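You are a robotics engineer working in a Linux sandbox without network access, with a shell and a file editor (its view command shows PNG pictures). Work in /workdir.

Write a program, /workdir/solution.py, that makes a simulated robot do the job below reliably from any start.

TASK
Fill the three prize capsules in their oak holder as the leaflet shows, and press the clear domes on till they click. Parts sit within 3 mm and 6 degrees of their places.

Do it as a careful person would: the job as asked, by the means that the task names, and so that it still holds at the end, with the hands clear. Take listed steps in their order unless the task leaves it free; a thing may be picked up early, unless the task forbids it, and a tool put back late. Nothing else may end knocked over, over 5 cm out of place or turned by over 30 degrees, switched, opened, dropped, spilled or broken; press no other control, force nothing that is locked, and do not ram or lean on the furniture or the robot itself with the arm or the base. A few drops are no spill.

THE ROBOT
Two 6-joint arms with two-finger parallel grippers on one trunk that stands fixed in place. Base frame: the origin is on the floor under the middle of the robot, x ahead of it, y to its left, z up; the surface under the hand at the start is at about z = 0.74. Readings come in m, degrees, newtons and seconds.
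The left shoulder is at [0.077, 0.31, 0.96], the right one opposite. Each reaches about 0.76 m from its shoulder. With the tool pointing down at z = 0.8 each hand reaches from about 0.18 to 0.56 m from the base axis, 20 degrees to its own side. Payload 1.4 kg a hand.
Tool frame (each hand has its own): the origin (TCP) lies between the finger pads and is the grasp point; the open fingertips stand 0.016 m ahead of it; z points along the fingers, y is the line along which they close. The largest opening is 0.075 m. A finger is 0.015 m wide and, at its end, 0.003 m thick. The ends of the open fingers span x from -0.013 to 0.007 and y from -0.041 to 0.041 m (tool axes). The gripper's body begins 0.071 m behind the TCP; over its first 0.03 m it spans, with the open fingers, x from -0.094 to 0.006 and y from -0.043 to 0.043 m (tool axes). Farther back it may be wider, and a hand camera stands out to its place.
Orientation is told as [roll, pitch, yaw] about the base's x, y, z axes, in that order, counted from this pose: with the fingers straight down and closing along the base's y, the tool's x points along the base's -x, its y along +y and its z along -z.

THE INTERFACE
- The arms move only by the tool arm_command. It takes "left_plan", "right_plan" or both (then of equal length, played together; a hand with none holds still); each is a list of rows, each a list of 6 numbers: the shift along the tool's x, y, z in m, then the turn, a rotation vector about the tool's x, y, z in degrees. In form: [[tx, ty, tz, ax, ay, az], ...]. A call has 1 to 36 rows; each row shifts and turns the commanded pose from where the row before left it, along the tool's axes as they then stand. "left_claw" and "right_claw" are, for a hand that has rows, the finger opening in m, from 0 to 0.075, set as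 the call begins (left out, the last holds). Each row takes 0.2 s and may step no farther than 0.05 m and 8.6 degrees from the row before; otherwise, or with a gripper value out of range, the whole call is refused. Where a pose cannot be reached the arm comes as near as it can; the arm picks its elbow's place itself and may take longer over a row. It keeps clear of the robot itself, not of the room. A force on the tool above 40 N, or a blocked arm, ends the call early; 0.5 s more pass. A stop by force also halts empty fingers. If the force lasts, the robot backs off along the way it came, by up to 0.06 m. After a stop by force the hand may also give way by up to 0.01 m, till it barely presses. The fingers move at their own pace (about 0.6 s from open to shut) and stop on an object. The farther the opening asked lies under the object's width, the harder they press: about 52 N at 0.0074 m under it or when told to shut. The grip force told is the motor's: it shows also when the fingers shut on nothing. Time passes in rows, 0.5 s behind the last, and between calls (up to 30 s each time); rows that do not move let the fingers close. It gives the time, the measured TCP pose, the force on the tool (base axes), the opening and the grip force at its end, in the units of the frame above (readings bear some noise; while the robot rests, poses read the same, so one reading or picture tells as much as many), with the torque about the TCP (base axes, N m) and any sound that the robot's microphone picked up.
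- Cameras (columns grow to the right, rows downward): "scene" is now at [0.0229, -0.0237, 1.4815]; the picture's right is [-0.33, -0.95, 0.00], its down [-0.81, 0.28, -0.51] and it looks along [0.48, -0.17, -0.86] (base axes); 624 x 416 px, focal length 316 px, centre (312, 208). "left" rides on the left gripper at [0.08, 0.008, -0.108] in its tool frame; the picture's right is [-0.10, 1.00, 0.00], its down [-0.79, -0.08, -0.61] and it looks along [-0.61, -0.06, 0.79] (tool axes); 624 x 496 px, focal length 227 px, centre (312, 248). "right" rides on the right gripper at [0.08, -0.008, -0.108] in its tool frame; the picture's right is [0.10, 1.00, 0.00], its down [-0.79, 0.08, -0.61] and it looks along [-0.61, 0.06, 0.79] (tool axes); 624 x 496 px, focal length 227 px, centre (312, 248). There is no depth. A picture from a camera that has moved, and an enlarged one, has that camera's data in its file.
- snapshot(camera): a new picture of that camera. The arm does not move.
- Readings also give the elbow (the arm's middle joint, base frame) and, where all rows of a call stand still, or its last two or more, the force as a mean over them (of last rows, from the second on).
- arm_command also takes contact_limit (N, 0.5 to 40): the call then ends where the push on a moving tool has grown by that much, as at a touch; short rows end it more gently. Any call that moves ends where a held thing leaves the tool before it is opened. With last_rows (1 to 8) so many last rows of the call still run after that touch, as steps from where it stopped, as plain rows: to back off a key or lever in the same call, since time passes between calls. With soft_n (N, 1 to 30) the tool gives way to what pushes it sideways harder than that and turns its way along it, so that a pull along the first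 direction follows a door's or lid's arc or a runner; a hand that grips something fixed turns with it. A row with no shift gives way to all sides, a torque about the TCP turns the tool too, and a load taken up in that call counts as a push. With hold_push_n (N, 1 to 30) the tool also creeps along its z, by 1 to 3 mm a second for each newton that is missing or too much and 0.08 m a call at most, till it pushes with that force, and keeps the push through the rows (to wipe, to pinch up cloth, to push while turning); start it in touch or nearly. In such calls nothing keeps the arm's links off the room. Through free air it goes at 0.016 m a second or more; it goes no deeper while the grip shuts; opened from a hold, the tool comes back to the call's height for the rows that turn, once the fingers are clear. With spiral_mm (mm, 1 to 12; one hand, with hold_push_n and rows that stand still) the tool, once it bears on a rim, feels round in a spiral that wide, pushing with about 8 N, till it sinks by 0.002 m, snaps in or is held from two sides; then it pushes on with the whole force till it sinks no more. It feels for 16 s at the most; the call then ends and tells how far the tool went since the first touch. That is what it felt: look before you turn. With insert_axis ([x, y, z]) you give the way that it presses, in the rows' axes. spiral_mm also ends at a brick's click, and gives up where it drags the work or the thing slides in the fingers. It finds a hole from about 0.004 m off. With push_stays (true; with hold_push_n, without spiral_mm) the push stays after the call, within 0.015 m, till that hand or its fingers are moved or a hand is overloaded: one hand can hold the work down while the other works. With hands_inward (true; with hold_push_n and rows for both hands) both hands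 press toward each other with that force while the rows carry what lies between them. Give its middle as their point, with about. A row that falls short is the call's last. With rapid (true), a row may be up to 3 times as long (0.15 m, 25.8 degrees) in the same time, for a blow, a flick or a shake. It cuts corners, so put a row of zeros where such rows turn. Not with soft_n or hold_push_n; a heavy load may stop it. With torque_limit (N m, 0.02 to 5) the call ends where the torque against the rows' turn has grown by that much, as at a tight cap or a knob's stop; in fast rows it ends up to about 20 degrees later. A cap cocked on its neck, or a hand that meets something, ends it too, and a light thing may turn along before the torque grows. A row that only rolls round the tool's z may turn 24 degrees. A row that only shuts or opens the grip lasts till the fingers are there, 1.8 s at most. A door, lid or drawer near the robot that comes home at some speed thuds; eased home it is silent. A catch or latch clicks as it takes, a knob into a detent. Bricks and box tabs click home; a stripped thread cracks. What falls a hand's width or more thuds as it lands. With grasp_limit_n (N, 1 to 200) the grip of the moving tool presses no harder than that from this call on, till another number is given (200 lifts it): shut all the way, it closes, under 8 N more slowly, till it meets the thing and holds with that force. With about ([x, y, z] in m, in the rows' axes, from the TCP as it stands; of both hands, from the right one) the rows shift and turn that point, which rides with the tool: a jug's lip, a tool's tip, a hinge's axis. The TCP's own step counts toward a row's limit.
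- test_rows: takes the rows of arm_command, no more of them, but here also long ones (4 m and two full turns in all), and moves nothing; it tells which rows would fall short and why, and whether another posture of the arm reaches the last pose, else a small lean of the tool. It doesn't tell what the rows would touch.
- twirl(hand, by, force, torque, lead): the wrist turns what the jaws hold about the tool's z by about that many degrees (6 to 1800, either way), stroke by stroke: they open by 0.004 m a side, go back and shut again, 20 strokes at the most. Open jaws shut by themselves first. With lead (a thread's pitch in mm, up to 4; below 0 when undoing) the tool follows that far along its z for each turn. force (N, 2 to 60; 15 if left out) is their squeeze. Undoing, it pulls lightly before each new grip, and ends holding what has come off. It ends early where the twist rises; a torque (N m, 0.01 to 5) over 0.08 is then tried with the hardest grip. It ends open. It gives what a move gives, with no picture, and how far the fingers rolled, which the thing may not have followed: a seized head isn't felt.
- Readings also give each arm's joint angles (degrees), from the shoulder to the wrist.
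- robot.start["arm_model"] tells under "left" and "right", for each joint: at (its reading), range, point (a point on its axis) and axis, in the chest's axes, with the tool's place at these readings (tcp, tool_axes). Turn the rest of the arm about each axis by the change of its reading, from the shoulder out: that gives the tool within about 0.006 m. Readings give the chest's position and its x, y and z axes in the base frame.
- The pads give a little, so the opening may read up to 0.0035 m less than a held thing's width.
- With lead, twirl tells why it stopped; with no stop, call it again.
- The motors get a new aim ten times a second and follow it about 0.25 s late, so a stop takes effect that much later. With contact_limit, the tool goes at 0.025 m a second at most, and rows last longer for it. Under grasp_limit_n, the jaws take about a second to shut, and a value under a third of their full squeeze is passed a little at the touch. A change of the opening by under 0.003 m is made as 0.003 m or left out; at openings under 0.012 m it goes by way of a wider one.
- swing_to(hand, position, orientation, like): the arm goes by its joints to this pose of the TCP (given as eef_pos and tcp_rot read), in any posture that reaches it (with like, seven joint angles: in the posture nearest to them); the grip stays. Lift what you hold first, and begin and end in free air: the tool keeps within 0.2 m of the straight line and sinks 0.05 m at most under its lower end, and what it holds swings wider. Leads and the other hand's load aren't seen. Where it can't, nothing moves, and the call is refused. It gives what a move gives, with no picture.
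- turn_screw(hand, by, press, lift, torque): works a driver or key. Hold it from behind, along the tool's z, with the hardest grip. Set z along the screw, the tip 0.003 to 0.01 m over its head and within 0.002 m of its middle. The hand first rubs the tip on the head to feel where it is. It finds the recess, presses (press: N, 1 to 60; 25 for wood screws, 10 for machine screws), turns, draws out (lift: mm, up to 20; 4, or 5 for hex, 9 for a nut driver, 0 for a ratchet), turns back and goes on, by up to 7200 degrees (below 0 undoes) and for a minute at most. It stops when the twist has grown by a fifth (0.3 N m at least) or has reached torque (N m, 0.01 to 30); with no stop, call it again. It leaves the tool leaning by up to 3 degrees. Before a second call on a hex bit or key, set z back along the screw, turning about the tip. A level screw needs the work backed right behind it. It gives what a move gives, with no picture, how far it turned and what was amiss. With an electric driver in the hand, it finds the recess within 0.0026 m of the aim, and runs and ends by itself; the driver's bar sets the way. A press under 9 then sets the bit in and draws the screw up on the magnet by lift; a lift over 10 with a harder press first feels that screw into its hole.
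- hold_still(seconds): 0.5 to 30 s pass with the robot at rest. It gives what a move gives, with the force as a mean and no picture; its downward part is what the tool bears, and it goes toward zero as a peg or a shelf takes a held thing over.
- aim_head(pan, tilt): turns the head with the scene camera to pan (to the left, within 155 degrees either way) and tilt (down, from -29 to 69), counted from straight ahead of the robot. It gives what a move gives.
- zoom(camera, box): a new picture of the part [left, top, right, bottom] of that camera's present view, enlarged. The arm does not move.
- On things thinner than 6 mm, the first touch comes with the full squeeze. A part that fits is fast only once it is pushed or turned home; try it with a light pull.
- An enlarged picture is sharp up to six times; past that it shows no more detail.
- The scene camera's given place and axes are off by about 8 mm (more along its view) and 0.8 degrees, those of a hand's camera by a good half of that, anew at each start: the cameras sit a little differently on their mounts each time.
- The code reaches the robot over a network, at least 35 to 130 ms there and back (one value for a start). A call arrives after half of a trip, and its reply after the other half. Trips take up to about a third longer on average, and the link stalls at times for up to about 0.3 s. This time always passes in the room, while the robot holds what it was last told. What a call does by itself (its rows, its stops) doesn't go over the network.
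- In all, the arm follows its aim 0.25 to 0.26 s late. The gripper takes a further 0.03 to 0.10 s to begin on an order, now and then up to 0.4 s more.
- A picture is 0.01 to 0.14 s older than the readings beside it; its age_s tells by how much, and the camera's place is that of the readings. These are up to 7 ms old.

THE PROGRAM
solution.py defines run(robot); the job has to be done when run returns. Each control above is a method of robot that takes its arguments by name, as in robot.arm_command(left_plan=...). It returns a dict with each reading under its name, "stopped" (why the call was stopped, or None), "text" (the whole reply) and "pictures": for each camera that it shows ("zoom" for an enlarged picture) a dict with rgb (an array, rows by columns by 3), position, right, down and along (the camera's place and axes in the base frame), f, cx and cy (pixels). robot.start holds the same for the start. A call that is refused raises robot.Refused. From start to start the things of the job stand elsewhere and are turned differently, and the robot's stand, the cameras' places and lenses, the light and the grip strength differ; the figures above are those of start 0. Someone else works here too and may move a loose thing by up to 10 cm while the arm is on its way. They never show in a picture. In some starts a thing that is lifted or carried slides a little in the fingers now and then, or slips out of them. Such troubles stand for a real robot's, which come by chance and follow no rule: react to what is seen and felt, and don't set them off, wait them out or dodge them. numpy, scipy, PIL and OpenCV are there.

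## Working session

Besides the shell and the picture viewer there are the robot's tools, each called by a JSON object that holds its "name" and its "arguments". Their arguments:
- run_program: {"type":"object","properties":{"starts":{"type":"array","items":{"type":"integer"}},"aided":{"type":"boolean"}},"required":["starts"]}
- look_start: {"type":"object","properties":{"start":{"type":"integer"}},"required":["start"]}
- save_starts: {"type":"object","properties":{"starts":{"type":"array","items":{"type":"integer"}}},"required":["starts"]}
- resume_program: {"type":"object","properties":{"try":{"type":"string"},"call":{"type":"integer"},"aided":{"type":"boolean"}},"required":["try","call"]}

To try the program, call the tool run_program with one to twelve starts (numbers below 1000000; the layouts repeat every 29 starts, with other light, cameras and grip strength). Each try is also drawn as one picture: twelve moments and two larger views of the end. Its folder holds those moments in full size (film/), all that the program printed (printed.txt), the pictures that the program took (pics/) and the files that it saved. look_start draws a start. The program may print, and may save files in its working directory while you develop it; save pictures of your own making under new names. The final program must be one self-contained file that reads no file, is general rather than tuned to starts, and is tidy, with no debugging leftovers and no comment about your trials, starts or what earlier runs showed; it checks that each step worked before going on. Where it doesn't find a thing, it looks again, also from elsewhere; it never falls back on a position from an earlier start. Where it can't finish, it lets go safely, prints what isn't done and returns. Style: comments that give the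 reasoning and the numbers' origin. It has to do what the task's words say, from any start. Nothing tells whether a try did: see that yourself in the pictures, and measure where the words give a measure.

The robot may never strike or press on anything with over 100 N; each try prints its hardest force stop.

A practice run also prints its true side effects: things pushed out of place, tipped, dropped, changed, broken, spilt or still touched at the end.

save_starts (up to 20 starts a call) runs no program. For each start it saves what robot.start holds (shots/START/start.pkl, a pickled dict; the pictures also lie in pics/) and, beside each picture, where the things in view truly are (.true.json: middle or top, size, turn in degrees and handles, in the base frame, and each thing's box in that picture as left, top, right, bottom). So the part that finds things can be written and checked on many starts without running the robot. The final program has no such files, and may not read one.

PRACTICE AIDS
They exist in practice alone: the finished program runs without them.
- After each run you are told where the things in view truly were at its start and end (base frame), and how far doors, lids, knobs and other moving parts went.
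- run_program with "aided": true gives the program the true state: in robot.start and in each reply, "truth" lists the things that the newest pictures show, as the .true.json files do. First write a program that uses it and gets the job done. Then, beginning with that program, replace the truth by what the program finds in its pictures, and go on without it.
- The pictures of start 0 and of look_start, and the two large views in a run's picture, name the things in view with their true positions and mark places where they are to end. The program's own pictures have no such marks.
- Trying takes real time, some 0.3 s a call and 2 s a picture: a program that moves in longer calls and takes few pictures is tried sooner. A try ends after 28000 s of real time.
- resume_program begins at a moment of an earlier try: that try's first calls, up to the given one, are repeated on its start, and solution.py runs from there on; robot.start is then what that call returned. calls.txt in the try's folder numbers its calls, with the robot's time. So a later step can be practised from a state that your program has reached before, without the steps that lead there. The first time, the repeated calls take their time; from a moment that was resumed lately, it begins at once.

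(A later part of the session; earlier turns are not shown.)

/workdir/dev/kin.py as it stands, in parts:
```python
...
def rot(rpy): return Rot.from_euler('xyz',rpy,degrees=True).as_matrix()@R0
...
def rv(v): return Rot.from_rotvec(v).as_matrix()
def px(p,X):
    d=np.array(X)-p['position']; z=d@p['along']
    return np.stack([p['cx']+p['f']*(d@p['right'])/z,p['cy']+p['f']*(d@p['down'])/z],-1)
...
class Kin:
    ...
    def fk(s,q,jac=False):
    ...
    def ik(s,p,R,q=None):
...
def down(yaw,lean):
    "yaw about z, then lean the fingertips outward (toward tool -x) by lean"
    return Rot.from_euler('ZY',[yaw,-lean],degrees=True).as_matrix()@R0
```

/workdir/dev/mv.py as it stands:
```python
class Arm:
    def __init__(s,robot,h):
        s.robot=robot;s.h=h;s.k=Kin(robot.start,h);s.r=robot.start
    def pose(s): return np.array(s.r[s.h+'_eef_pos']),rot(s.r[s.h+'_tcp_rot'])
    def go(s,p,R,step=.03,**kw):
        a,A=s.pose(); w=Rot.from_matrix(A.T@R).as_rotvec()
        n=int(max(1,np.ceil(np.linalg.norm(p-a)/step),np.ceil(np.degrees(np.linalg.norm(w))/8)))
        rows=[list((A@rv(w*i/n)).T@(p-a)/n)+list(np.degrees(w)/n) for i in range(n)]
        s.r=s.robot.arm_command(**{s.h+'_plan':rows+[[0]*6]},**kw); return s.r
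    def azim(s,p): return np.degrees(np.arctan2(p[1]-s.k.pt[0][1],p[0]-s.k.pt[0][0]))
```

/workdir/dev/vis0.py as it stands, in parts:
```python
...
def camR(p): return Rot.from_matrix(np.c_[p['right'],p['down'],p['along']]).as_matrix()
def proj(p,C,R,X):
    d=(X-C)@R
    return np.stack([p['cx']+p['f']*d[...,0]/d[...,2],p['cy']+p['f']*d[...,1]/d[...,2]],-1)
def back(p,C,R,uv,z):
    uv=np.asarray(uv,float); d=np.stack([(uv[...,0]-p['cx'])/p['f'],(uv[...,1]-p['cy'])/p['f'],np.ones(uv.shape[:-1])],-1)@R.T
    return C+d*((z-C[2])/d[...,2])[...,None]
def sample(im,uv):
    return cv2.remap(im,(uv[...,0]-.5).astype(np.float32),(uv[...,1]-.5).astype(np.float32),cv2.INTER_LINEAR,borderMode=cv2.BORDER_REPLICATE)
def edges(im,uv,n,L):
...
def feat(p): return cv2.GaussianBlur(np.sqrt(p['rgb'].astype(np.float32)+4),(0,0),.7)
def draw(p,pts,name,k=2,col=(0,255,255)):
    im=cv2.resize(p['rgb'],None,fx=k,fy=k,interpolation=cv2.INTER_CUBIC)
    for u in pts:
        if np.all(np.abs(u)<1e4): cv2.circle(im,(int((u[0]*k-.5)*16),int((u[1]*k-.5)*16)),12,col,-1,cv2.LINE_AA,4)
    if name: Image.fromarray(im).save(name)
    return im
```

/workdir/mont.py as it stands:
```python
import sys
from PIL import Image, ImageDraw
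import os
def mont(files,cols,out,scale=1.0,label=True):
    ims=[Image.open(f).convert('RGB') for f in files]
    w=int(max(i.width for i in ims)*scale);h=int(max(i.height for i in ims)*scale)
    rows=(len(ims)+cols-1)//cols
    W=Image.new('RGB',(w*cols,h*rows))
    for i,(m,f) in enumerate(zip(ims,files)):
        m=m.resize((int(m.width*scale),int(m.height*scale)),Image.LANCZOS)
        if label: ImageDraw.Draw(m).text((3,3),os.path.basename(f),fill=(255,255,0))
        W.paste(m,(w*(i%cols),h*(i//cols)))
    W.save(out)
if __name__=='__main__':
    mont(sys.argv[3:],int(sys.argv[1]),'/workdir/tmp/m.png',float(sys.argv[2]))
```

View /workdir/tmp/m.png

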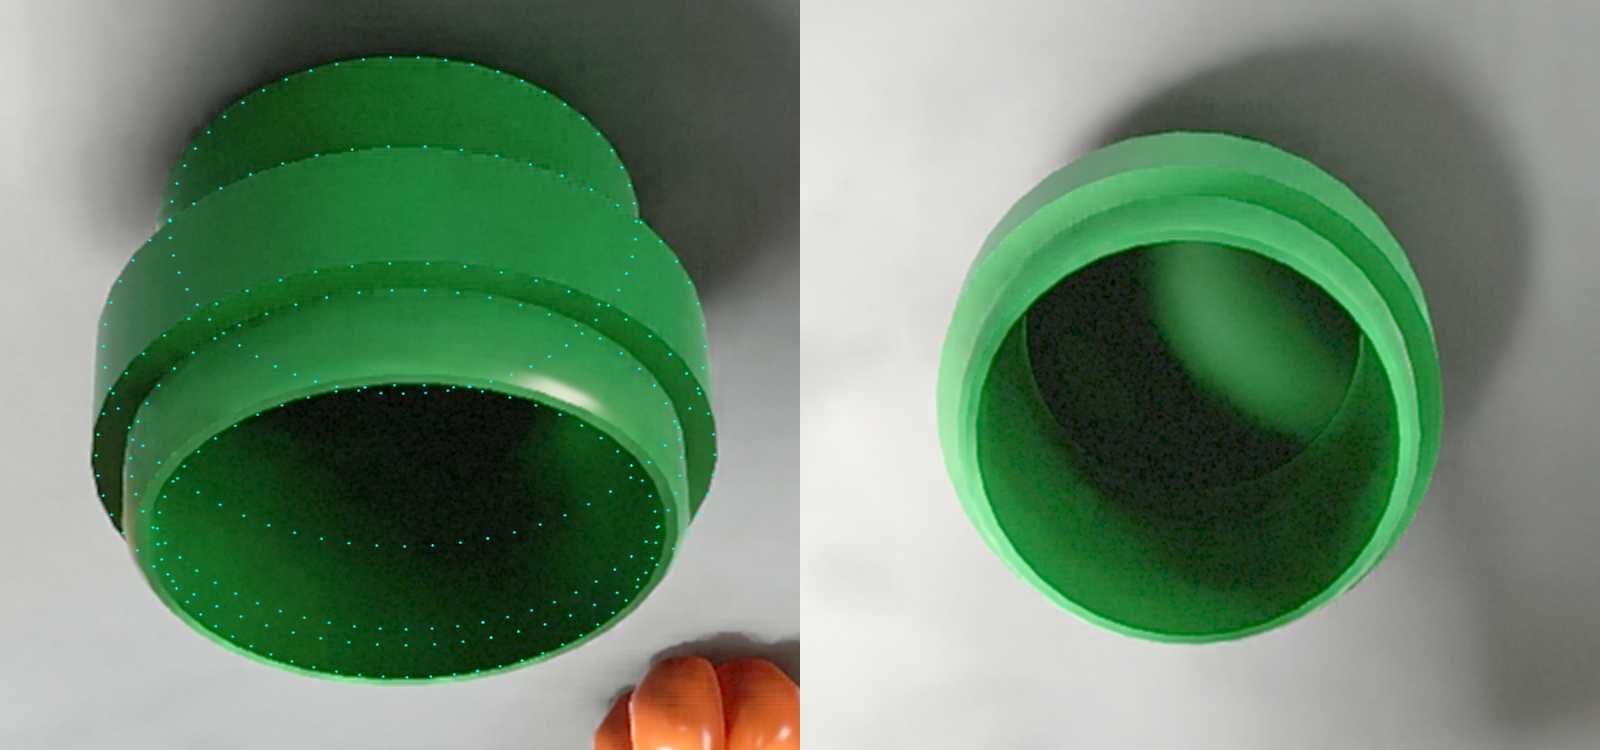

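```bash
cd /workdir; cat > t5.py <<'E'
from dev.vis0 import *
L=pickle.load(open('runs/006_start0/log.pkl','rb'))
objs=[l for l in L if l[0]=='obj']
z=objs[0][3]; X0=np.array([.448,.219,.74])
C,R=z['position'],camR(z)
cur={'bb':[(1185,131),(1090,152),(1290,158)],'bt':[(1185,165),(937,420),(1443,410)],
'ri':[(976,445),(1398,445),(1185,240),(1185,633)],'fl':[(1024,320),(1362,340),(1200,492),(1050,410),(1300,453)]}
def res(x):
    c,r=C+x[:3],R@rv(x[3:6]); g={'bb':(.022,.0125),'bt':(.022,.022),'ri':(.0177,.028),'fl':(x[6],x[7])}; out=[]
    for n in cur:
        P=back(z,c,r,(np.array(cur[n])+[-800+200,100]+.5)/2,.74+g[n][1]); out+=list((np.linalg.norm(P[:,:2]-X0[:2],axis=1)-g[n][0])*1e4)
    return np.r_[out,x[3:6]*20]
s=least_squares(res,np.r_[np.zeros(6),.016,.003],x_scale=.01)
print(s.x.round(4),s.fun.round(1))
# dome
z=objs[8][3]; X0=np.array([.326,-.2,.74]); C,R=z['position'],camR(z)
sil=np.array([(985,584),(920,594),(870,622),(843,660),(835,705),(829,750),(836,795),(865,843),(920,880),(995,892),(1070,874),(1120,830),(1141,770),(1144,700),(1135,655),(1100,617),(1050,593)])-[624,500]+.5
def hull(x):
    c,r=C+x[:3],R@rv(x[3:6]); a=np.linspace(0,np.pi/2,12); prof=np.vstack([[.022,0],np.c_[.022*np.cos(a),x[6]+(.028-x[6])*np.sin(a)]])
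    t=np.linspace(0,2*np.pi,120)
    P=np.vstack([proj(z,c,r,X0+np.c_[a*np.cos(t),a*np.sin(t),b+0*t]) for a,b in prof])
    return cv2.convexHull(P.astype(np.float32))
def res(x):
    h=hull(x); return np.r_[[cv2.pointPolygonTest(h,tuple(map(float,u)),True) for u in sil],x[3:6]*20]
s=least_squares(res,np.r_[np.zeros(6),.015]+1e-3,diff_step=1e-2)
print(s.x.round(4),s.fun.round(1))
E
python3 t5.py
```

```text
[ 0.0119  0.0006  0.0047  0.0597 -0.0038 -0.0033  0.0162  0.0004] [ 1.4  0.5 -3.  -0.7 -0.7  1.   1.7  1.3  0.2 -1.3  0.5  0.4  1.6 -1.1
 -1.3  1.2 -0.1 -0.1]
[ 0.0043 -0.0022 -0.0043  0.0133 -0.0115 -0.029   0.0118] [ 0.1  0.1  0.7  0.1 -0.2 -0.5  0.4 -0.2 -0.2  0.7 -0.9 -0.1  1.6 -0.3
 -0.5 -0.4 -0.4  0.3 -0.2 -0.6]
```

```bash
cd /workdir; cat > t6.py <<'E'
from dev.vis0 import *
L=pickle.load(open('runs/006_start0/log.pkl','rb'))
O=np.array([.51,-.032,.76])
def model(g):
    a,b,s,r,H=g
    X=[];T=[]
    for P,Q,n in (([-b,-a,0],[-b,a,0],60),([b,-a,0],[b,a,0],60),([-b,-a,0],[b,-a,0],20),([-b,a,0],[b,a,0],20),([-b,-a,-H],[-b,a,-H],30)):
        P=np.array(P);Q=np.array(Q);t=np.linspace(.03,.97,n)[:,None]; X.append(P+t*(Q-P));T.append(np.tile((Q-P)/np.linalg.norm(Q-P),(n,1)))
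    t=np.linspace(0,2*np.pi,40,endpoint=False)
    for k in(-1,0,1): X.append(np.c_[r*np.cos(t),k*s+r*np.sin(t),0*t]);T.append(np.c_[-np.sin(t),np.cos(t),0*t])
    return np.vstack(X),np.vstack(T)
G=np.array([.124,.0355,.074,.0185,.02])
def find(p,C,R,g,Lp):
    X,T=model(g); X=X+O; uv=proj(p,C,R,X); t=proj(p,C,R,X+T*1e-4)-uv; t/=np.linalg.norm(t,axis=1)[:,None]; n=np.c_[t[:,1],-t[:,0]]
    d,b=edges(feat(p),uv,n,Lp); e=uv+d[:,None]*n
    rgb=p['rgb'].astype(np.float32); A=sample(rgb,(e+2.5*n)[:,None])[:,0];B=sample(rgb,(e-2.5*n)[:,None])[:,0]
    dark=lambda A:(A.max(1)<70)&(A[:,0]-A[:,2]<15)
    ok=(b>.5)&~dark(A)&~dark(B)
    ok[160:190]&=C[0]<O[0]-.08
    return e,n,ok
def fit(p,g=G):
    C,R=p['position'].copy(),camR(p)
    rgb=p['rgb'].astype(np.float32); ch=np.clip(((rgb[...,0]-rgb[...,2])/(rgb.sum(2)+60)-.05)/.05,0,1)
    a,b=g[:2]; box=np.array([[i*b,j*a,k] for i in(-1,1) for j in(-1,1) for k in (0,-.02)])+O
    m=np.zeros(ch.shape,np.uint8); cv2.fillConvexPoly(m,cv2.convexHull(proj(p,C,R,box).astype(np.int32)),1)
    t=2*m.astype(np.float32)-cv2.dilate(m,np.ones((21,21),np.uint8))
    S=cv2.matchTemplate(cv2.copyMakeBorder(ch,40,40,40,40,0),t,cv2.TM_CCORR); iy,ix=np.unravel_index(S.argmax(),S.shape)
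    u0=proj(p,C,R,O); v=lambda u:np.r_[(u-[p['cx'],p['cy']])/p['f'],1]/np.linalg.norm(np.r_[(u-[p['cx'],p['cy']])/p['f'],1])
    R=R@rv(np.cross(v(u0+[ix-40,iy-40]),v(u0)))
    X=model(g)[0]+O; C0,R0_=C,R; x=np.zeros(6)
    for Lp in (10,8,6,4,3,2,2):
        e,n,ok=find(p,C,R,g,Lp)
        f=lambda x:np.r_[((proj(p,C0+x[:3],rv(x[3:])@R0_,X)-e)*n).sum(1)[ok],x[:3]/.02,x[3:]/.1]
        s=least_squares(f,x,loss='cauchy',f_scale=Lp/6); x=s.x; C,R=C0+x[:3],rv(x[3:])@R0_
    return C,R,e,n,ok,s.fun[:-6]
if __name__=='__main__':
    out=[];ims=[]
    for l in L:
        if l[0] not in('left','right'): continue
        p=l[2]; C,R,e,n,ok,r=fit(p); out.append((l[0],l[1],p,C,R,e,n,ok,r))
        print(l[0],((C-p['position'])*1e3).round(1),np.degrees(Rot.from_matrix(R@camR(p).T).as_rotvec()).round(2),ok.sum(),(abs(r)<.5).mean().round(2),np.median(abs(r)).round(2))
    pickle.dump(out,open('tmp/fits.pkl','wb'))
E
python3 t6.py
```

```text
left [ 9.4  0.1 -1. ] [2.01 2.76 1.53] 212 0.79 0.18
left [13.7 -2.9  2.2] [1.42 3.92 1.73] 223 0.78 0.22
left [15.4 -1.2  1.7] [1.96 3.3  2.02] 228 0.77 0.27
left [9.  1.7 0.6] [2.2  3.32 2.04] 183 0.78 0.15
left [ 8.6 -1.   2. ] [1.3  3.14 1.52] 230 0.79 0.15
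left [ 8.1 -1.7  1.2] [1.   3.31 1.46] 222 0.76 0.19
left [14.6 -1.5  5. ] [1.59 6.37 1.81] 205 0.82 0.12
left [ 7.4 -1.1  1.2] [0.85 3.52 1.38] 154 0.71 0.21
left [12.9 -2.9  3.5] [1.55 3.76 2.03] 204 0.8 0.15
left [ 7.9 -0.6 -0.1] [0.86 3.66 1.53] 222 0.77 0.14
left [16.6 -2.3  2.9] [2.35 3.53 2.26] 227 0.81 0.18
left [ 4.3  5.7 -9.2] [3.08 5.33 1.91] 232 0.75 0.18
left [ 5.   4.7 26.7] [-1.84  0.68  0.82] 117 0.86 0.14
left [7.8 0.3 1.5] [2.05 3.07 1.87] 220 0.8 0.19
left [10.5 -2.5  4. ] [0.98 4.48 1.53] 234 0.72 0.18
left [12.4 -0.6  2.1] [1.07 4.36 1.66] 190 0.74 0.14
left [11.3 -1.5  4. ] [1.39 4.41 1.94] 216 0.77 0.19
left [13.3 -1.2  1.4] [1.8  3.74 1.88] 239 0.76 0.16
left [ 9.2 -0.5  2.6] [2.4  3.71 2.16] 204 0.83 0.14
left [ 7.5  0.6 -1.3] [2.08 3.59 1.57] 199 0.8 0.14
left [14.3 -6.4  8.7] [0.56 2.24 1.62] 232 0.78 0.18
left [10.8 -1.3  1.2] [1.1 3.1 1.5] 225 0.8 0.16
right [ 9.5 10.  -6.6] [-4.97 -4.67 -2.  ] 18 0.83 0.12
right [ 7.8  1.1 -7.9] [-2.55  0.14  1.34] 141 0.82 0.12
right [11.5 -7.  -8.7] [-1.87  1.03  1.53] 107 0.8 0.15
right [  0.3 -12.6 -23.6] [-4.   -3.44  0.18] 76 0.83 0.14
right [ 7.1 -1.8 -6.4] [-2.69 -0.69  0.9 ] 190 0.82 0.1
right [ 5.9 -2.2 -7.6] [-2.52 -0.57  1.27] 136 0.77 0.17
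right [  5.1 -34.1  -9.2] [-2.46 -0.34  1.71] 99 0.98 0.09
right [6.3 4.2 1. ] [-5.67  3.31 -0.79] 78 0.87 0.13
right [ 24.6 -14.2  15.9] [-2.64  9.46  1.38] 108 0.95 0.09
right [  8.5 -36.9  -5.4] [-2.74  0.44  1.59] 124 0.87 0.1
right [  8.7 -39.3  -7.4] [-2.48  1.14  1.69] 106 0.84 0.11
right [ 7.9 -3.  -9.4] [-3.04 -0.12  1.23] 232 0.78 0.14
right [  7.3 -38.5  -6.7] [-2.52  0.33  1.75] 108 0.91 0.08
right [11.7 -0.2  6.5] [-4.24  4.63 -0.21] 115 0.76 0.14
right [ 6.6 -1.5 -2.7] [-3.    0.49  0.75] 222 0.77 0.2
right [ 8.5  0.  -7.3] [-2.58 -0.62  1.12] 183 0.87 0.12
right [  7.3 -39.   -6.9] [-2.6   0.5   1.54] 107 0.92 0.1
right [ 8.3 -5.1 -7.3] [-2.82  0.25  1.19] 156 0.78 0.13
right [ 12.8 -38.2   2.4] [-3.13  2.05  0.99] 127 0.94 0.07
right [ 13.4 -38.    0.1] [-3.4   2.02  1.02] 134 0.82 0.11
right [  8.4 -41.   -4.8] [-2.94  0.68  1.38] 123 0.89 0.09
right [  8.9 -39.4  -7.1] [-2.66  0.65  1.58] 124 0.92 0.09
```

```bash
cd /workdir; cat > t7.py <<'E'
from t6 import *
F=pickle.load(open('tmp/fits.pkl','rb'))
ims=[]
for i in (1,6,12,22,23,28,31,33,36):
    h,r,p,C,R,e,n,ok,res=F[i]; im=draw(p,proj(p,C,R,model(G)[0]+O),None,1); ims.append(im[30:330])
Image.fromarray(np.vstack([np.hstack(ims[i:i+3]) for i in (0,3,6)])).save('tmp/m.png')
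E
python3 t7.py
```

```text
(no output)
```

View /workdir/tmp/m.png

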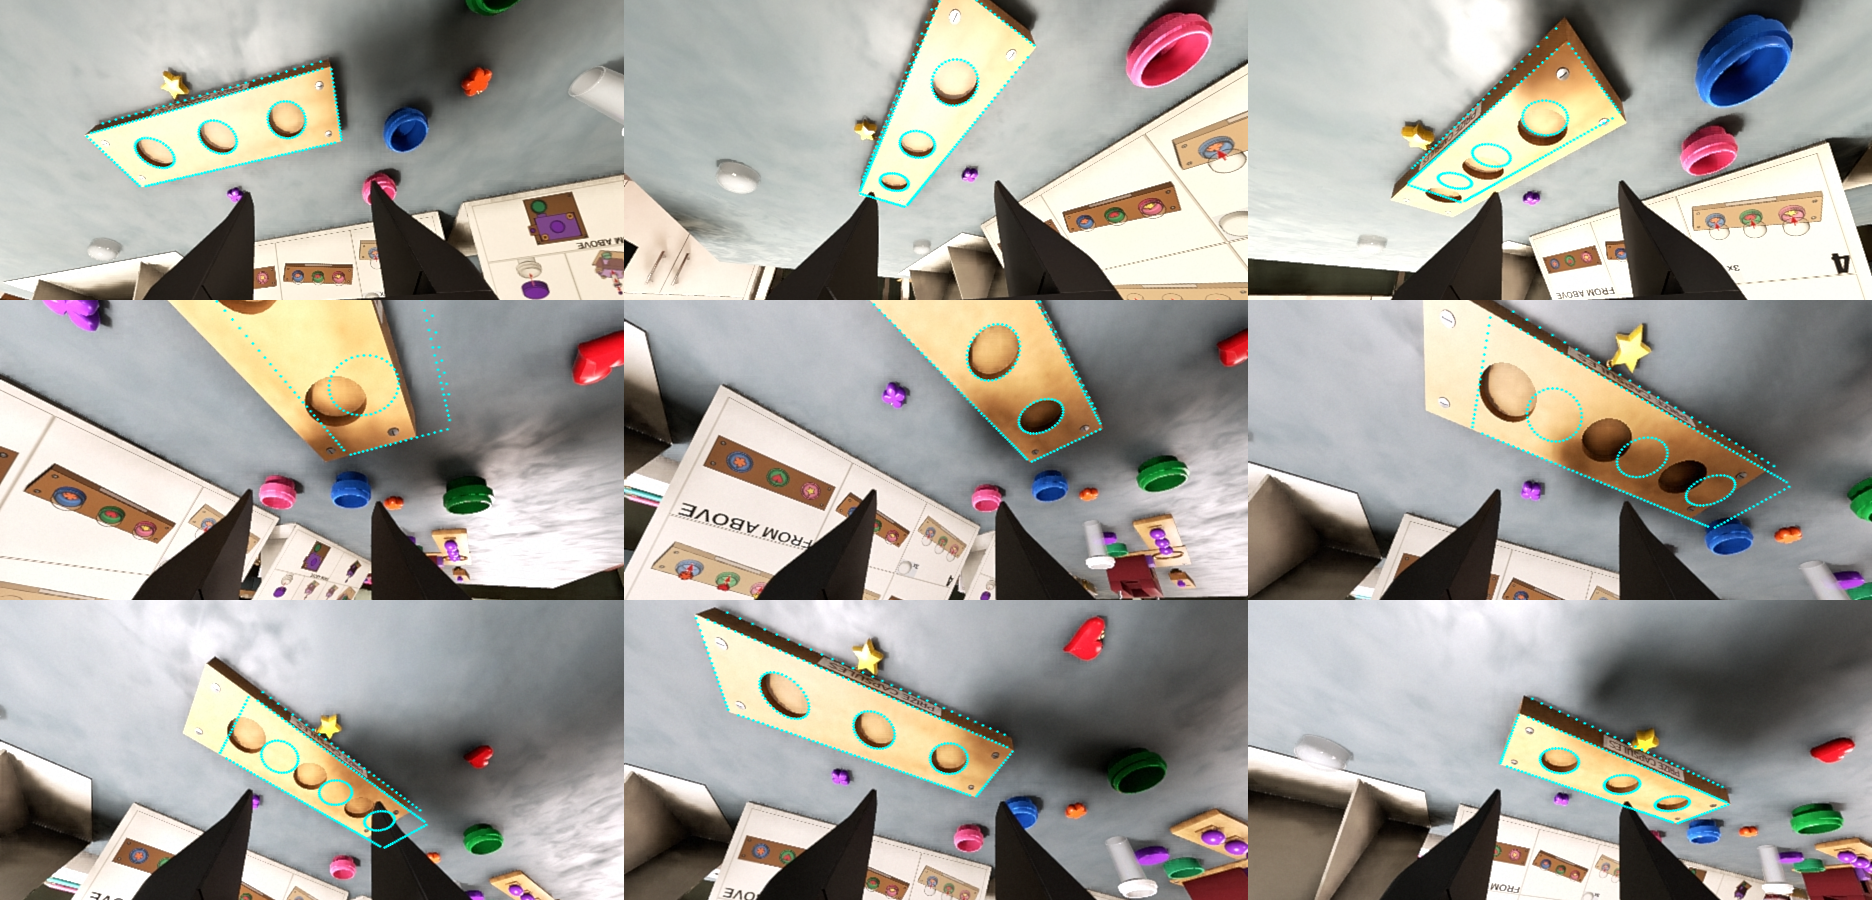

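```bash
cd /workdir; cat > t8.py <<'E'
from t6 import *
import t6
def fit2(p,g,C,R):
    X=model(g)[0]+O; C0,R0_=C,R; x=np.zeros(6)
    for Lp in (10,8,6,4,3,2,2):
        e,n,ok=find(p,C,R,g,Lp)
        f=lambda x:np.r_[((proj(p,C0+x[:3],rv(x[3:])@R0_,X)-e)*n).sum(1)[ok],x[:3]/.005,x[3:]/.03]
        s=least_squares(f,x,loss='cauchy',f_scale=Lp/6); x=s.x; C,R=C0+x[:3],rv(x[3:])@R0_
    return C,R,e,n,ok,s.fun[:-6]
g=np.array([.124,.0355,.074,.0185,.016])
t6.O[2]=.756
ini={'left':([.009,0,-.002],[1.5,3.4,1.7]),'right':([.008,-.001,-.011],[-2.6,0,1.2])}
F=[]
for l in L:
    if l[0] not in('left','right'): continue
    p=l[2]; d,w=ini[l[0]]; C,R,e,n,ok,r=fit2(p,g,p['position']+d,rv(np.radians(w))@camR(p)); F.append([l[0],l[1],p,C,R,e,n,ok,r])
for it in range(3):
    def f(y):
        X=model(np.r_[y[:2],.074,y[2:4]])[0]+O; out=[]
        for i,(h,r,p,C,R,e,n,ok,_) in enumerate(F):
            x=y[4+6*i:10+6*i]; out.append(((proj(p,C+x[:3],rv(x[3:])@R,X)-e)*n).sum(1)[ok])
        return np.concatenate(out)
    s=least_squares(f,np.r_[g[[0,1,3,4]],np.zeros(6*len(F))],loss='cauchy',f_scale=.3,max_nfev=8,x_scale=.01); g=np.r_[s.x[:2],.074,s.x[2:4]]; print(g.round(5))
    for i,k in enumerate(F):
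        x=s.x[4+6*i:10+6*i]; k[3:]=fit2(k[2],g,k[3]+x[:3],rv(x[3:])@k[4])
for h,r,p,C,R,e,n,ok,res in F:
    print(h,((C-p['position'])*1e3).round(1),np.degrees(Rot.from_matrix(R@camR(p).T).as_rotvec()).round(2),ok.sum(),(abs(res)<.5).mean().round(2),np.median(abs(res)).round(2),np.array(r[h+'_joint angles']).round())
pickle.dump(F,open('tmp/fits.pkl','wb'))
E
python3 t8.py
```

```text
[0.12376 0.03552 0.074   0.01805 0.01715]
[0.12379 0.03571 0.074   0.01806 0.01719]
[0.12378 0.03575 0.074   0.01805 0.01717]Traceback (most recent call last):
  File "/workdir/t8.py", line 27, in <module>
    print(h,((C-p['position'])*1e3).round(1),np.degrees(Rot.from_matrix(R@camR(p).T).as_rotvec()).round(2),ok.sum(),(abs(res)<.5).mean().round(2),np.median(abs(res)).round(2),np.array(r[h+'_joint angles']).round())
                                                                                                                                                                                        ~^^^^^^^^^^^^^^^^^^^
KeyError: 'left_joint angles'
```

```bash
cd /workdir; python3 - <<'E'
import pickle
L=pickle.load(open('runs/006_start0/log.pkl','rb'))
print(L[1][1])
E
sed -n 1,12p runs/006_start0/calls.txt
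```

```text
{'stopped': None, 'text': 'taken', 'taken': ''}
1 0.9 s swing_to
2 2.4 s swing_to
3 3.7 s aim_head
4 3.8 s snapshot
5 3.8 s zoom
6 3.8 s zoom
7 5.6 s swing_to
8 5.6 s snapshot
9 7.4 s arm_command
10 7.5 s snapshot
11 8.8 s arm_command
12 8.9 s snapshot
```

```bash
cd /workdir; cat >> t8.py <<'E'
E
sed -i "s/,np.array(r\[h+'_joint angles'\]).round())/)/" t8.py; python3 t8.py >/dev/null; cat > t9.py <<'E'
from dev.vis0 import *
for s in range(3):
  st=pickle.load(open(f'shots/{s}/start.pkl','rb'))
  for h in('left','right'):
    p=st['pictures'][h]; k=Kin(st,h); a,A=k.p,k.R
    print(h,(A.T@(p['position']-a)).round(4),(A.T@camR(p)).T.round(4).ravel())
st=pickle.load(open('shots/0/start.pkl','rb'))
F=pickle.load(open('tmp/fits.pkl','rb'))
for h in('left','right'):
    k=Kin(st,h); p=st['pictures'][h]; mp,mR=k.R.T@(p['position']-k.p),k.R.T@camR(p)
    D=[]
    for hh,r,p,C,R,e,n,ok,res in F:
        if hh!=h: continue
        A=camR(p)@mR.T; a=p['position']-A@mp; q,err=k.ik(a,A)
        At=R@mR.T; at=C-At@mp
        print(h,np.degrees(q).round(),'tcp err',((at-a)*1e3).round(1),np.degrees(Rot.from_matrix(At@A.T).as_rotvec()).round(2),ok.sum(),(abs(res)<.5).mean().round(2))
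        D.append((q,C,R,ok.sum()))
    pickle.dump((D,mp,mR),open(f'tmp/D_{h}.pkl','wb'))
E
python3 t9.py
```

```text
left [ 0.0795  0.0081 -0.1081] [-0.0977  0.9952 -0.0016 -0.7873 -0.0783 -0.6116 -0.6088 -0.0585  0.7912]
right [ 0.0792 -0.0078 -0.108 ] [ 0.0972  0.9953 -0.0019 -0.7874  0.0757 -0.6118 -0.6088  0.061   0.791 ]
left [ 0.08    0.0081 -0.1082] [-0.0973  0.9952 -0.0031 -0.7871 -0.0789 -0.6117 -0.609  -0.0571  0.7911]
right [ 0.0794 -0.0073 -0.108 ] [ 0.0981  0.9952 -0.003  -0.787   0.0757 -0.6122 -0.609   0.0624  0.7907]
left [ 0.0801  0.0079 -0.1081] [-0.098   0.9952 -0.0018 -0.7872 -0.0786 -0.6117 -0.6089 -0.0585  0.7911]
right [ 0.0803 -0.0071 -0.1078] [ 0.0975  0.9952 -0.0017 -0.7871  0.0761 -0.6121 -0.609   0.061   0.7908]
left [ 41.  56.  57.  48. 106.  41.] tcp err [  6.1   5.9 -11.1] [1.92 2.25 1.49] 233 0.95
left [29. 53. 46. 67. 95. 19.] tcp err [  5.8   1.8 -10. ] [1.42 2.65 1.74] 238 0.94
left [31. 52. 52. 71. 94. 39.] tcp err [ 8.   5.2 -8.6] [1.94 2.44 2.05] 256 0.94
left [42. 64. 42. 49. 90.  1.] tcp err [  7.4   7.8 -11.8] [2.01 2.6  1.97] 193 0.9
left [ 34.  32.  97.  24. 108.  31.] tcp err [  5.9   3.5 -10.2] [1.2  2.5  1.45] 234 0.93
left [ 30.  32.  95.  20. 103.  18.] tcp err [  5.3   2.  -10.4] [1.08 2.86 1.51] 244 0.95
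left [ 30.  42.  71.  42.  77. -26.] tcp err [ 6.5  1.8 -9.3] [1.5  4.11 1.8 ] 213 0.93
left [ 27.  48.  77.  25. 102.  19.] tcp err [  4.    2.2 -10.7] [0.77 2.53 1.35] 165 0.96
left [29. 43. 66. 59. 90. -2.] tcp err [ 7.3  2.  -8.5] [1.5  2.9  2.03] 213 0.94
left [27. 43. 79. 24. 92.  4.] tcp err [  5.2   2.8 -11.4] [0.95 3.14 1.58] 252 0.96
left [33. 54. 51. 71. 94. 43.] tcp err [ 8.9  6.2 -8.1] [2.09 2.56 2.12] 229 0.94
left [ 34.  70.  26.  64. 102.  31.] tcp err [ 16.5  -1.8 -19.9] [-0.14  8.17  0.53] 30 0.63
left [29. 39. 91. 20. 87. -6.] tcp err [ 0.  29.9  1.4] [-3.18  1.54 -4.19] 46 0.67
left [42. 45. 78. 31. 87. -5.] tcp err [  7.2   4.8 -10.9] [2.03 2.51 1.95] 238 0.94
left [28. 34. 86. 30. 93.  4.] tcp err [  5.7   0.9 -10. ] [1.09 3.5  1.59] 232 0.91
left [29. 51. 56. 46. 97. 14.] tcp err [  5.5   3.6 -11. ] [0.96 2.65 1.62] 206 0.97
left [29. 43. 72. 45. 87. -7.] tcp err [ 5.8  2.8 -9. ] [1.45 3.2  1.99] 213 0.92
left [ 36.  51.  51.  54. 104.  29.] tcp err [  7.1   5.3 -11.6] [1.58 2.45 1.8 ] 251 0.95
left [ 40.  60.  49.  55.  85. -17.] tcp err [  6.5   5.  -10.3] [2.22 2.51 2.12] 207 0.9
left [39. 67. 27. 59. 97. 14.] tcp err [  3.4   6.4 -14.3] [1.85 2.55 1.51] 223 0.94
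left [38. 35. 95. 14. 89. -2.] tcp err [  8.6   6.6 -23. ] [ 0.19 -5.19  1.44] 65 0.8
left [ 31.  34.  84.  43. 100.  26.] tcp err [ 6.   2.2 -8.9] [1.28 2.68 1.63] 246 0.93
right [ 36.  56.  59.  31.  82. -12.] tcp err [  2.    1.1 -14.5] [-2.82 -1.05  1.23] 112 0.96
right [28. 52. 52. 49. 86. -8.] tcp err [  4.3   0.3 -14.5] [-2.83 -0.46  1.22] 162 0.98
right [30. 55. 44. 53. 96. 12.] tcp err [  5.8  -4.1 -14.2] [-2.81 -0.27  1.02] 129 0.98
right [25. 48. 66. 50. 97. 22.] tcp err [  3.4  -3.6 -13.4] [-2.61 -0.32  1.62] 229 0.97
right [ 33.  45.  78.  28.  82. -15.] tcp err [  5.9  -3.7 -13.7] [-2.82 -0.84  0.75] 190 0.98
right [31. 57. 59. 35. 89. -2.] tcp err [  4.2  -2.1 -13.5] [-2.78 -0.92  1.15] 155 0.95
right [28. 62. 44. 60. 93. 10.] tcp err [  3.8  -2.6 -13.4] [-2.58 -0.56  1.66] 219 0.95
right [ 28.  51.  60.  46. 111.  39.] tcp err [  3.4  -5.1 -12.7] [-2.82  0.38  1.39] 128 0.92
right [ 33.  60.  47.  50. 105.  33.] tcp err [  5.2  -7.8 -13.2] [-2.88 -0.38  1.11] 222 0.95
right [32. 45. 65. 58. 91.  2.] tcp err [  5.4  -2.9 -13.9] [-2.63 -0.32  1.68] 236 0.91
right [26. 50. 50. 64. 96. 24.] tcp err [  3.9  -2.8 -14.5] [-2.58 -0.21  1.66] 233 0.97
right [39. 63. 33. 70. 96. 23.] tcp err [  6.4  -6.5 -15.2] [-2.74 -0.67  1.45] 262 0.98
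right [31. 69. 32. 69. 91.  1.] tcp err [  4.2  -3.4 -14. ] [-2.7  -0.78  1.65] 212 0.94
right [ 26.  40.  83.  27. 105.  24.] tcp err [  4.   -4.2 -11.5] [-2.89 -0.14  1.1 ] 226 0.93
right [ 25.  25. 108.  17.  93.   5.] tcp err [  5.7  -3.  -11.6] [-2.85 -0.12  0.9 ] 233 0.92
right [ 35.  42.  65.  51.  82. -21.] tcp err [  6.6  -1.9 -14.5] [-2.84 -0.82  0.95] 196 0.97
right [28. 44. 65. 50. 96. 16.] tcp err [  4.7  -3.  -13.3] [-2.67 -0.2   1.52] 243 0.95
right [36. 66. 37. 54. 95. 11.] tcp err [  6.2  -5.9 -14.8] [-2.94 -0.72  1.11] 180 0.97
right [38. 45. 67. 43. 93.  5.] tcp err [  7.4  -5.1 -15.1] [-3.02 -0.78  0.98] 232 0.97
right [40. 62. 31. 75. 96. 28.] tcp err [  7.4  -7.  -15.7] [-2.68 -0.51  1.52] 256 0.93
right [36. 46. 69. 41. 96. 12.] tcp err [  5.6  -3.9 -14.8] [-3.03 -0.68  1.26] 253 0.97
right [30. 59. 39. 67. 94. 14.] tcp err [  5.1  -4.2 -14.2] [-2.6  -0.52  1.59] 245 0.96
```

```bash
cd /workdir; cat > t10.py <<'E'
from dev.vis0 import *
st=pickle.load(open('shots/0/start.pkl','rb'))
np.set_printoptions(linewidth=200,suppress=True)
def grav(k,q):
    p,R,Jm,P=k.fk(q,True); A=Jm[3:].T
    tool=p-R[:,2]*.1-R[:,0]*.04
    ms=[((P[1]+P[2])/2,1.4,1),((P[2]+P[3])/2,1.0,2),(P[4],.45,3),(P[5],.4,4),(tool,.7,5)]
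    return np.array([sum(A[j]@np.cross(c-P[j],[0,0,-9.81*m]) for c,m,l in ms if l>=j) for j in range(6)])
for h in('left','right'):
    k=Kin(st,h); D,mp,mR=pickle.load(open(f'tmp/D_{h}.pkl','rb'))
    qs=np.array([d[0] for d in D]); dq=np.sign(np.diff(qs,axis=0,prepend=qs[:1]))
    G=np.array([grav(k,q) for q in qs]); 
    if h=='left':print(G.round(2)[:6])
    keep=[i for i,d in enumerate(D) if d[3]>100]
    for use in ('base cam off','base cam off sag','base cam off sag lash','base cam off sag gain','base cam off sag gain lash'):
        def res(x,raw=False):
            out=[]
            for i in keep:
                q,C,R,_=D[i]
                qq=q+x[12:18]+('sag' in use)*x[18:24]*G[i]-('lash' in use)*x[24:30]*dq[i]+('gain' in use)*x[30:36]*(q-qs.mean(0))
                a,A=k.fk(qq); a=a+x[:3]+np.cross(x[3:6],a-[.5,0,.75]); A=rv(x[3:6])@A
                Rm=A@rv(x[9:12])@mR; Cm=a+A@(mp+x[6:9])
                w=Rot.from_matrix(R@Rm.T).as_rotvec(); 
                e=C-Cm+np.cross(w,a-Cm)
                out.append(np.r_[e*1e3,np.degrees(w)])
            out=np.array(out)
            if raw: return out
            pr=np.r_[[.01]*3,[.002]*3,[.004]*3,[.008]*3,[.03]*6,[.002,.002,.002,.01,.01,.01],[.005]*6,[.01]*6]
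            return np.r_[(out/[.4,.4,.4,.12,.12,.12]).ravel(),x/pr]
        s=least_squares(res,np.zeros(36),x_scale=.01); r=res(s.x,True)
        print(h,use,'rms',r.std(0).round(2),'cost',round(s.cost))
        x=s.x;print('   base',(x[:3]*1e3).round(1),np.degrees(x[3:6]).round(2),'cam',(x[6:9]*1e3).round(1),np.degrees(x[9:12]).round(2),'off',np.degrees(x[12:18]).round(2),'sag',np.degrees(x[18:24]).round(2),'lash',np.degrees(x[24:30]).round(2),'gain',x[30:].round(3))
E
python3 t10.py
```

```text
[[ 0.   12.71  5.7   0.69 -0.14 -0.  ]
 [ 0.   12.35  5.62  0.57 -0.05  0.  ]
 [ 0.   11.96  5.36  0.29 -0.03  0.  ]
 [ 0.   13.51  5.93  0.87 -0.   -0.  ]
 [ 0.    9.99  5.49  0.91 -0.15 -0.  ]
 [ 0.   10.19  5.72  1.05 -0.1   0.  ]]
left base cam off rms [0.75 0.91 0.77 0.08 0.23 0.17] cost 191
   base [12.9 -2.2 -8. ] [ 0.16 -0.41 -0.01] cam [-4.6  1.5 -8.1] [ 0.17 -0.2  -0.19] off [-0.13  2.02 -1.57  3.35  0.1   1.62] sag [0. 0. 0. 0. 0. 0.] lash [0. 0. 0. 0. 0. 0.] gain [0. 0. 0. 0. 0. 0.]
left base cam off sag rms [0.7  0.87 0.71 0.09 0.23 0.15] cost 180
   base [12.5 -2.9 -8.2] [ 0.14 -0.39 -0.01] cam [-4.6  1.3 -7.9] [ 0.26 -0.39 -0.17] off [-0.23  1.98 -0.22  3.54  0.19  1.54] sag [ 0.    0.01 -0.26  0.09  1.19  0.01] lash [0. 0. 0. 0. 0. 0.] gain [0. 0. 0. 0. 0. 0.]
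left base cam off sag lash rms [0.53 0.6  0.56 0.1  0.22 0.1 ] cost 115
   base [11.1 -2.5 -4. ] [ 0.15 -0.32 -0.  ] cam [-4.   1.4 -6.1] [ 0.23 -0.32 -0.16] off [-0.24  2.2  -0.6   3.01  0.19  1.53] sag [ 0.    0.02 -0.2   0.21  0.63  0.  ] lash [0.11 0.07 0.03 0.   0.02 0.05] gain [0. 0. 0. 0. 0. 0.]
left base cam off sag gain rms [0.73 0.68 0.52 0.09 0.23 0.14] cost 144
   base [11.1 -2.5 -3.6] [ 0.17 -0.26 -0.  ] cam [-4.6  1.4 -6.8] [ 0.27 -0.43 -0.18] off [-0.22  4.17 -0.33  2.61  0.21  1.53] sag [ 0.   -0.15 -0.18  0.32  0.4   0.01] lash [ 0.  0.  0. -0.  0. -0.] gain [-0.013  0.006 -0.006  0.002 -0.013 -0.002]
left base cam off sag gain lash rms [0.55 0.48 0.48 0.09 0.22 0.1 ] cost 102
   base [10.5 -2.2 -1.1] [ 0.17 -0.25 -0.  ] cam [-4.   1.5 -5.6] [ 0.24 -0.35 -0.17] off [-0.22  3.79 -0.54  2.29  0.2   1.53] sag [ 0.   -0.1  -0.16  0.48  0.25  0.01] lash [0.1  0.05 0.02 0.01 0.01 0.02] gain [-0.007  0.006 -0.003  0.005 -0.007 -0.002]
right base cam off rms [1.1  1.56 0.59 0.13 0.17 0.18] cost 348
   base [ 5.  -1.  -4.7] [-0.13 -0.53  0.01] cam [-2.9 -1.2  2.6] [-0.06 -0.07 -0.06] off [ 0.56  0.87  0.09  0.45  1.88 -1.45] sag [0. 0. 0. 0. 0. 0.] lash [0. 0. 0. 0. 0. 0.] gain [0. 0. 0. 0. 0. 0.]
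right base cam off sag rms [1.09 1.53 0.6  0.12 0.18 0.18] cost 341
   base [ 5.6 -0.5 -6.2] [-0.12 -0.5   0.01] cam [-3.1 -1.2  3.6] [-0.07 -0.19 -0.06] off [ 0.57 -0.    0.02  0.67  1.92 -1.43] sag [-0.    0.04  0.05  0.04  0.93  0.  ] lash [0. 0. 0. 0. 0. 0.] gain [0. 0. 0. 0. 0. 0.]
right base cam off sag lash rms [0.71 0.79 0.49 0.1  0.16 0.14] cost 148
   base [ 2.8 -4.2 -2.7] [-0.29 -0.34  0.01] cam [-3.9 -1.6  4.2] [ 0.07  0.03 -0.04] off [ 0.75  1.18 -0.62 -0.09  1.82 -1.25] sag [ 0.   -0.01  0.13  0.03  0.24  0.  ] lash [ 0.18  0.03  0.02 -0.01  0.09 -0.  ] gain [0. 0. 0. 0. 0. 0.]
right base cam off sag gain rms [0.77 1.02 0.46 0.11 0.15 0.18] cost 195
   base [ 2.1 -4.1  0.7] [-0.22 -0.28  0.01] cam [-3.2 -1.4  5.5] [ 0.08  0.23 -0.05] off [ 0.77  0.99  0.16 -0.9   1.91 -1.3 ] sag [-0.    0.    0.06  0.31  0.05  0.  ] lash [-0. -0. -0.  0.  0. -0.] gain [-0.037 -0.011 -0.007 -0.001  0.002 -0.001]
right base cam off sag gain lash rms [0.62 0.68 0.4  0.1  0.16 0.15] cost 124
   base [ 2.3 -4.1 -0.1] [-0.28 -0.26  0.01] cam [-3.5 -1.5  5.3] [ 0.04  0.11 -0.04] off [ 0.75  1.12  0.23 -0.83  1.9  -1.28] sag [-0.   -0.01  0.05  0.34  0.08  0.  ] lash [ 0.13  0.02 -0.02  0.    0.08 -0.01] gain [-0.015 -0.009 -0.009 -0.001  0.001 -0.   ]
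```

```bash
cd /workdir; cat > t11.py <<'E'
from dev.vis0 import *
import json
def load(n):
    p=json.load(open(f'runs/005_start0/pics/{n}.json')); p={k:np.array(v) if isinstance(v,list) else v for k,v in p.items()}; p['rgb']=np.array(Image.open(f'runs/005_start0/pics/{n}.png').convert('RGB')); return p
def tool(p,uv,X,R,axis,val):
    C=R.T@(p['position']-X); uv=np.array(uv,float)
    d=np.c_[(uv[:,0]-p['cx'])/p['f'],(uv[:,1]-p['cy'])/p['f'],np.ones(len(uv))]@camR(p).T@R
    return ((C+d*((val-C[axis])/d[:,axis])[:,None])*1e3).round(1)
X=np.array([0.3806, -0.0, 1.1214]);R=rot([-90.0, -41.7, 0.1])
p=load('007_zoom')
print(tool(p,np.array([(1110,190),(1110,232),(1103,238),(1050,137),(985,68),(905,0),(985,234),(760,228)])-[624,0],X,R,1,-.040))
p=load('006_zoom')
print(tool(p,np.array([(454,203),(454,217),(400,150),(350,100),(335,70),(328,32),(305,32),(305,213)]),X,R,1,-.042))
print('cam',tool(p,np.array([(226,333),(243,361),(212,385),(192,357),(209,185),(227,185)]),X,R,1,-.004))
print('body',tool(p,np.array([(243,52),(275,52),(275,180),(180,180),(180,90),(105,90),(105,180),(170,165),(172,215),(95,275),(185,55),(160,0)]),X,R,1,-.0))
X=np.array([0.3813, 0.0003, 1.1191]);R=rot([89.8, -48.8, -179.8])
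p=load('015_zoom')
print(tool(p,np.array([(1099,784),(1099,794),(1099,688),(1097,678),(1020,780),(1020,807),(985,815),(900,847),(810,883),(725,883),(790,782),(1020,688),(815,672)])-[624,496],X,R,0,.006))
E
python3 t11.py
cat > dev/ex3.py <<'E'
def run(robot):
    s=robot.start; A={h:Arm(robot,h) for h in('left','right')}; LOG=[]
    def park(h): A[h].r=robot.swing_to(hand=h,position=[.25,.5 if h=='left' else -.5,1.0],orientation=[0,0,0])
    park('left');park('right')
    def z(cam,p,X,w):
        c=px(p,X); a=p['rgb'].shape[0]/p['rgb'].shape[1]; b=[int(c[0]-w),int(c[1]-w*a),int(c[0]+w),int(c[1]+w*a)]
        try: return robot.zoom(camera=cam,box=b)['pictures']['zoom']
        except robot.Refused as e: print(e)
    a=A['left']
    for t in s['truth']:
        if 'charm' not in t['name'] or 'butter' in t['name']: continue
        X=np.array(t['centre'])
        for lean,out,dz,yaw in ((-5,.085,.04,0),(20,0,.04,0),(20,0,.04,60),(20,0,.04,-60),(40,0,.03,0)):
            az=np.radians(a.azim(X)); R=down(a.azim(X)+yaw,lean); P=X+[out*np.cos(az),out*np.sin(az),dz]
            if a.k.ik(P,R)[1]>1e-3: print('no',t['name'],lean); continue
            a.go(P+[0,0,.06],R); r=a.go(P,R)
            p=robot.snapshot(camera='left')['pictures']['left']
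            LOG.append((t,r,p,z('left',p,X+[0,0,.008],52)))
            a.go(P+[0,0,.06],R)
    park('left')
    robot.aim_head(pan=0,tilt=42)
    p=robot.snapshot(camera='scene')['pictures']['scene']
    LOG.append(z('scene',p,[.69,.0,.79],52))
    pickle.dump(LOG,open('log.pkl','wb'))
E
cat dev/kin.py dev/mv.py dev/ex3.py > solution.py
```

```text
[[ -4.  -40.   17.5]
 [  5.  -40.   17.5]
 [  6.2 -40.   16. ]
 [-15.3 -40.    4.7]
 [-30.1 -40.   -9.2]
 [-44.7 -40.  -26.4]
 [  5.4 -40.   -9.2]
 [  4.1 -40.  -57.2]]
[[ -2.  -42.   17.6]
 [  5.3 -42.   17.5]
 [-29.7 -42.  -10.6]
 [-56.  -42.  -36.8]
 [-71.8 -42.  -44.7]
 [-91.9 -42.  -48.5]
 [-92.  -42.  -60.6]
 [  3.2 -42.  -60. ]]
cam [[  70.3   -4.  -108.5]
 [  85.8   -4.   -98.9]
 [  99.    -4.  -116. ]
 [  83.6   -4.  -127.3]
 [ -12.3   -4.  -119.1]
 [ -12.3   -4.  -108.9]]
body [[ -88.6    0.  -101.5]
 [ -88.6    0.   -83.1]
 [ -15.3    0.   -82.5]
 [ -15.3    0.  -136.5]
 [ -66.8    0.  -137.3]
 [ -66.8    0.  -180.1]
 [ -15.3    0.  -179.2]
 [ -23.8    0.  -142.3]
 [   4.6    0.  -140.8]
 [  38.4    0.  -183.8]
 [ -86.9    0.  -134.7]
 [-118.8    0.  -149.5]]
[[  6.  -17.5  17.1]
 [  6.  -19.9  17.1]
 [  6.    5.   17.1]
 [  6.    7.3  16.6]
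 [  6.  -16.6  -1.5]
 [  6.  -23.   -1.5]
 [  6.  -24.8  -9.7]
 [  6.  -32.3 -29.6]
 [  6.  -40.7 -50.6]
 [  6.  -40.8 -70.5]
 [  6.  -17.2 -55.5]
 [  6.    4.9  -1.5]
 [  6.    8.6 -49.8]]
```

{"name": "run_program", "arguments": {"starts": [28], "aided": true}}

```text
start 28: the program ran to its end; ended at 75 s after 71 calls; force stops 0; side effects: none; picture: runs/007_start28/film.png
truly, at the start (base frame, m): capsule cup middle [0.359, 0.246, 0.754], turned -19.0 degrees; puffy star charm middle [0.42, 0.209, 0.746], turned 81.0 degrees; capsule cup middle [0.374, 0.128, 0.754], turned 146.0 degrees; puffy heart charm middle [0.459, 0.265, 0.746], turned 122.0 degrees; capsule cup middle [0.566, 0.398, 0.754], turned 96.0 degrees; puffy flower charm middle [0.507, 0.355, 0.746], turned 84.0 degrees; capsule dome middle [0.416, -0.145, 0.754], turned -15.0 degrees; capsule dome middle [0.548, 0.111, 0.754], turned 30.0 degrees; capsule dome middle [0.514, -0.116, 0.754], turned -111.0 degrees; gumball bead middle [0.425, 0.495, 0.764], turned -90.0 degrees; gumball bead middle [0.425, 0.545, 0.764], turned -90.0 degrees; bead rest middle [0.425, 0.545, 0.747], turned -90.0 degrees; gumball bead middle [0.425, 0.595, 0.764], turned -90.0 degrees; dispenser tube middle [0.505, 0.445, 0.781], turned -90.0 degrees; dispenser lid middle [0.505, 0.52, 0.746], turned -90.0 degrees; catch cup middle [0.505, 0.595, 0.749], turned -90.0 degrees
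truly, at the end (base frame, m): capsule cup middle [0.359, 0.246, 0.754], turned -19.0 degrees; puffy star charm middle [0.42, 0.209, 0.746], turned 81.0 degrees; capsule cup middle [0.374, 0.128, 0.754], turned 146.0 degrees; puffy heart charm middle [0.459, 0.265, 0.746], turned 122.0 degrees; capsule cup middle [0.566, 0.398, 0.754], turned 96.0 degrees; puffy flower charm middle [0.507, 0.355, 0.746], turned 84.0 degrees; capsule dome middle [0.416, -0.145, 0.754], turned -15.0 degrees; capsule dome middle [0.548, 0.111, 0.754], turned 30.0 degrees; capsule dome middle [0.514, -0.116, 0.754], turned -111.0 degrees; gumball bead middle [0.425, 0.495, 0.764], turned -90.0 degrees; gumball bead middle [0.425, 0.545, 0.764], turned -90.0 degrees; gumball bead middle [0.425, 0.595, 0.764], turned -90.0 degrees; bead rest middle [0.425, 0.545, 0.747], turned -90.0 degrees; dispenser tube middle [0.505, 0.445, 0.781], turned -90.0 degrees; dispenser lid middle [0.505, 0.52, 0.746], turned -90.0 degrees; catch cup middle [0.505, 0.595, 0.749], turned -90.0 degrees
no puffy heart charm -5
no puffy flower charm -5
```

```bash
cd /workdir; python3 mont.py 5 0.6 $(ls runs/007_start28/pics/*zoom.png)
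```

```text
(no output)
```

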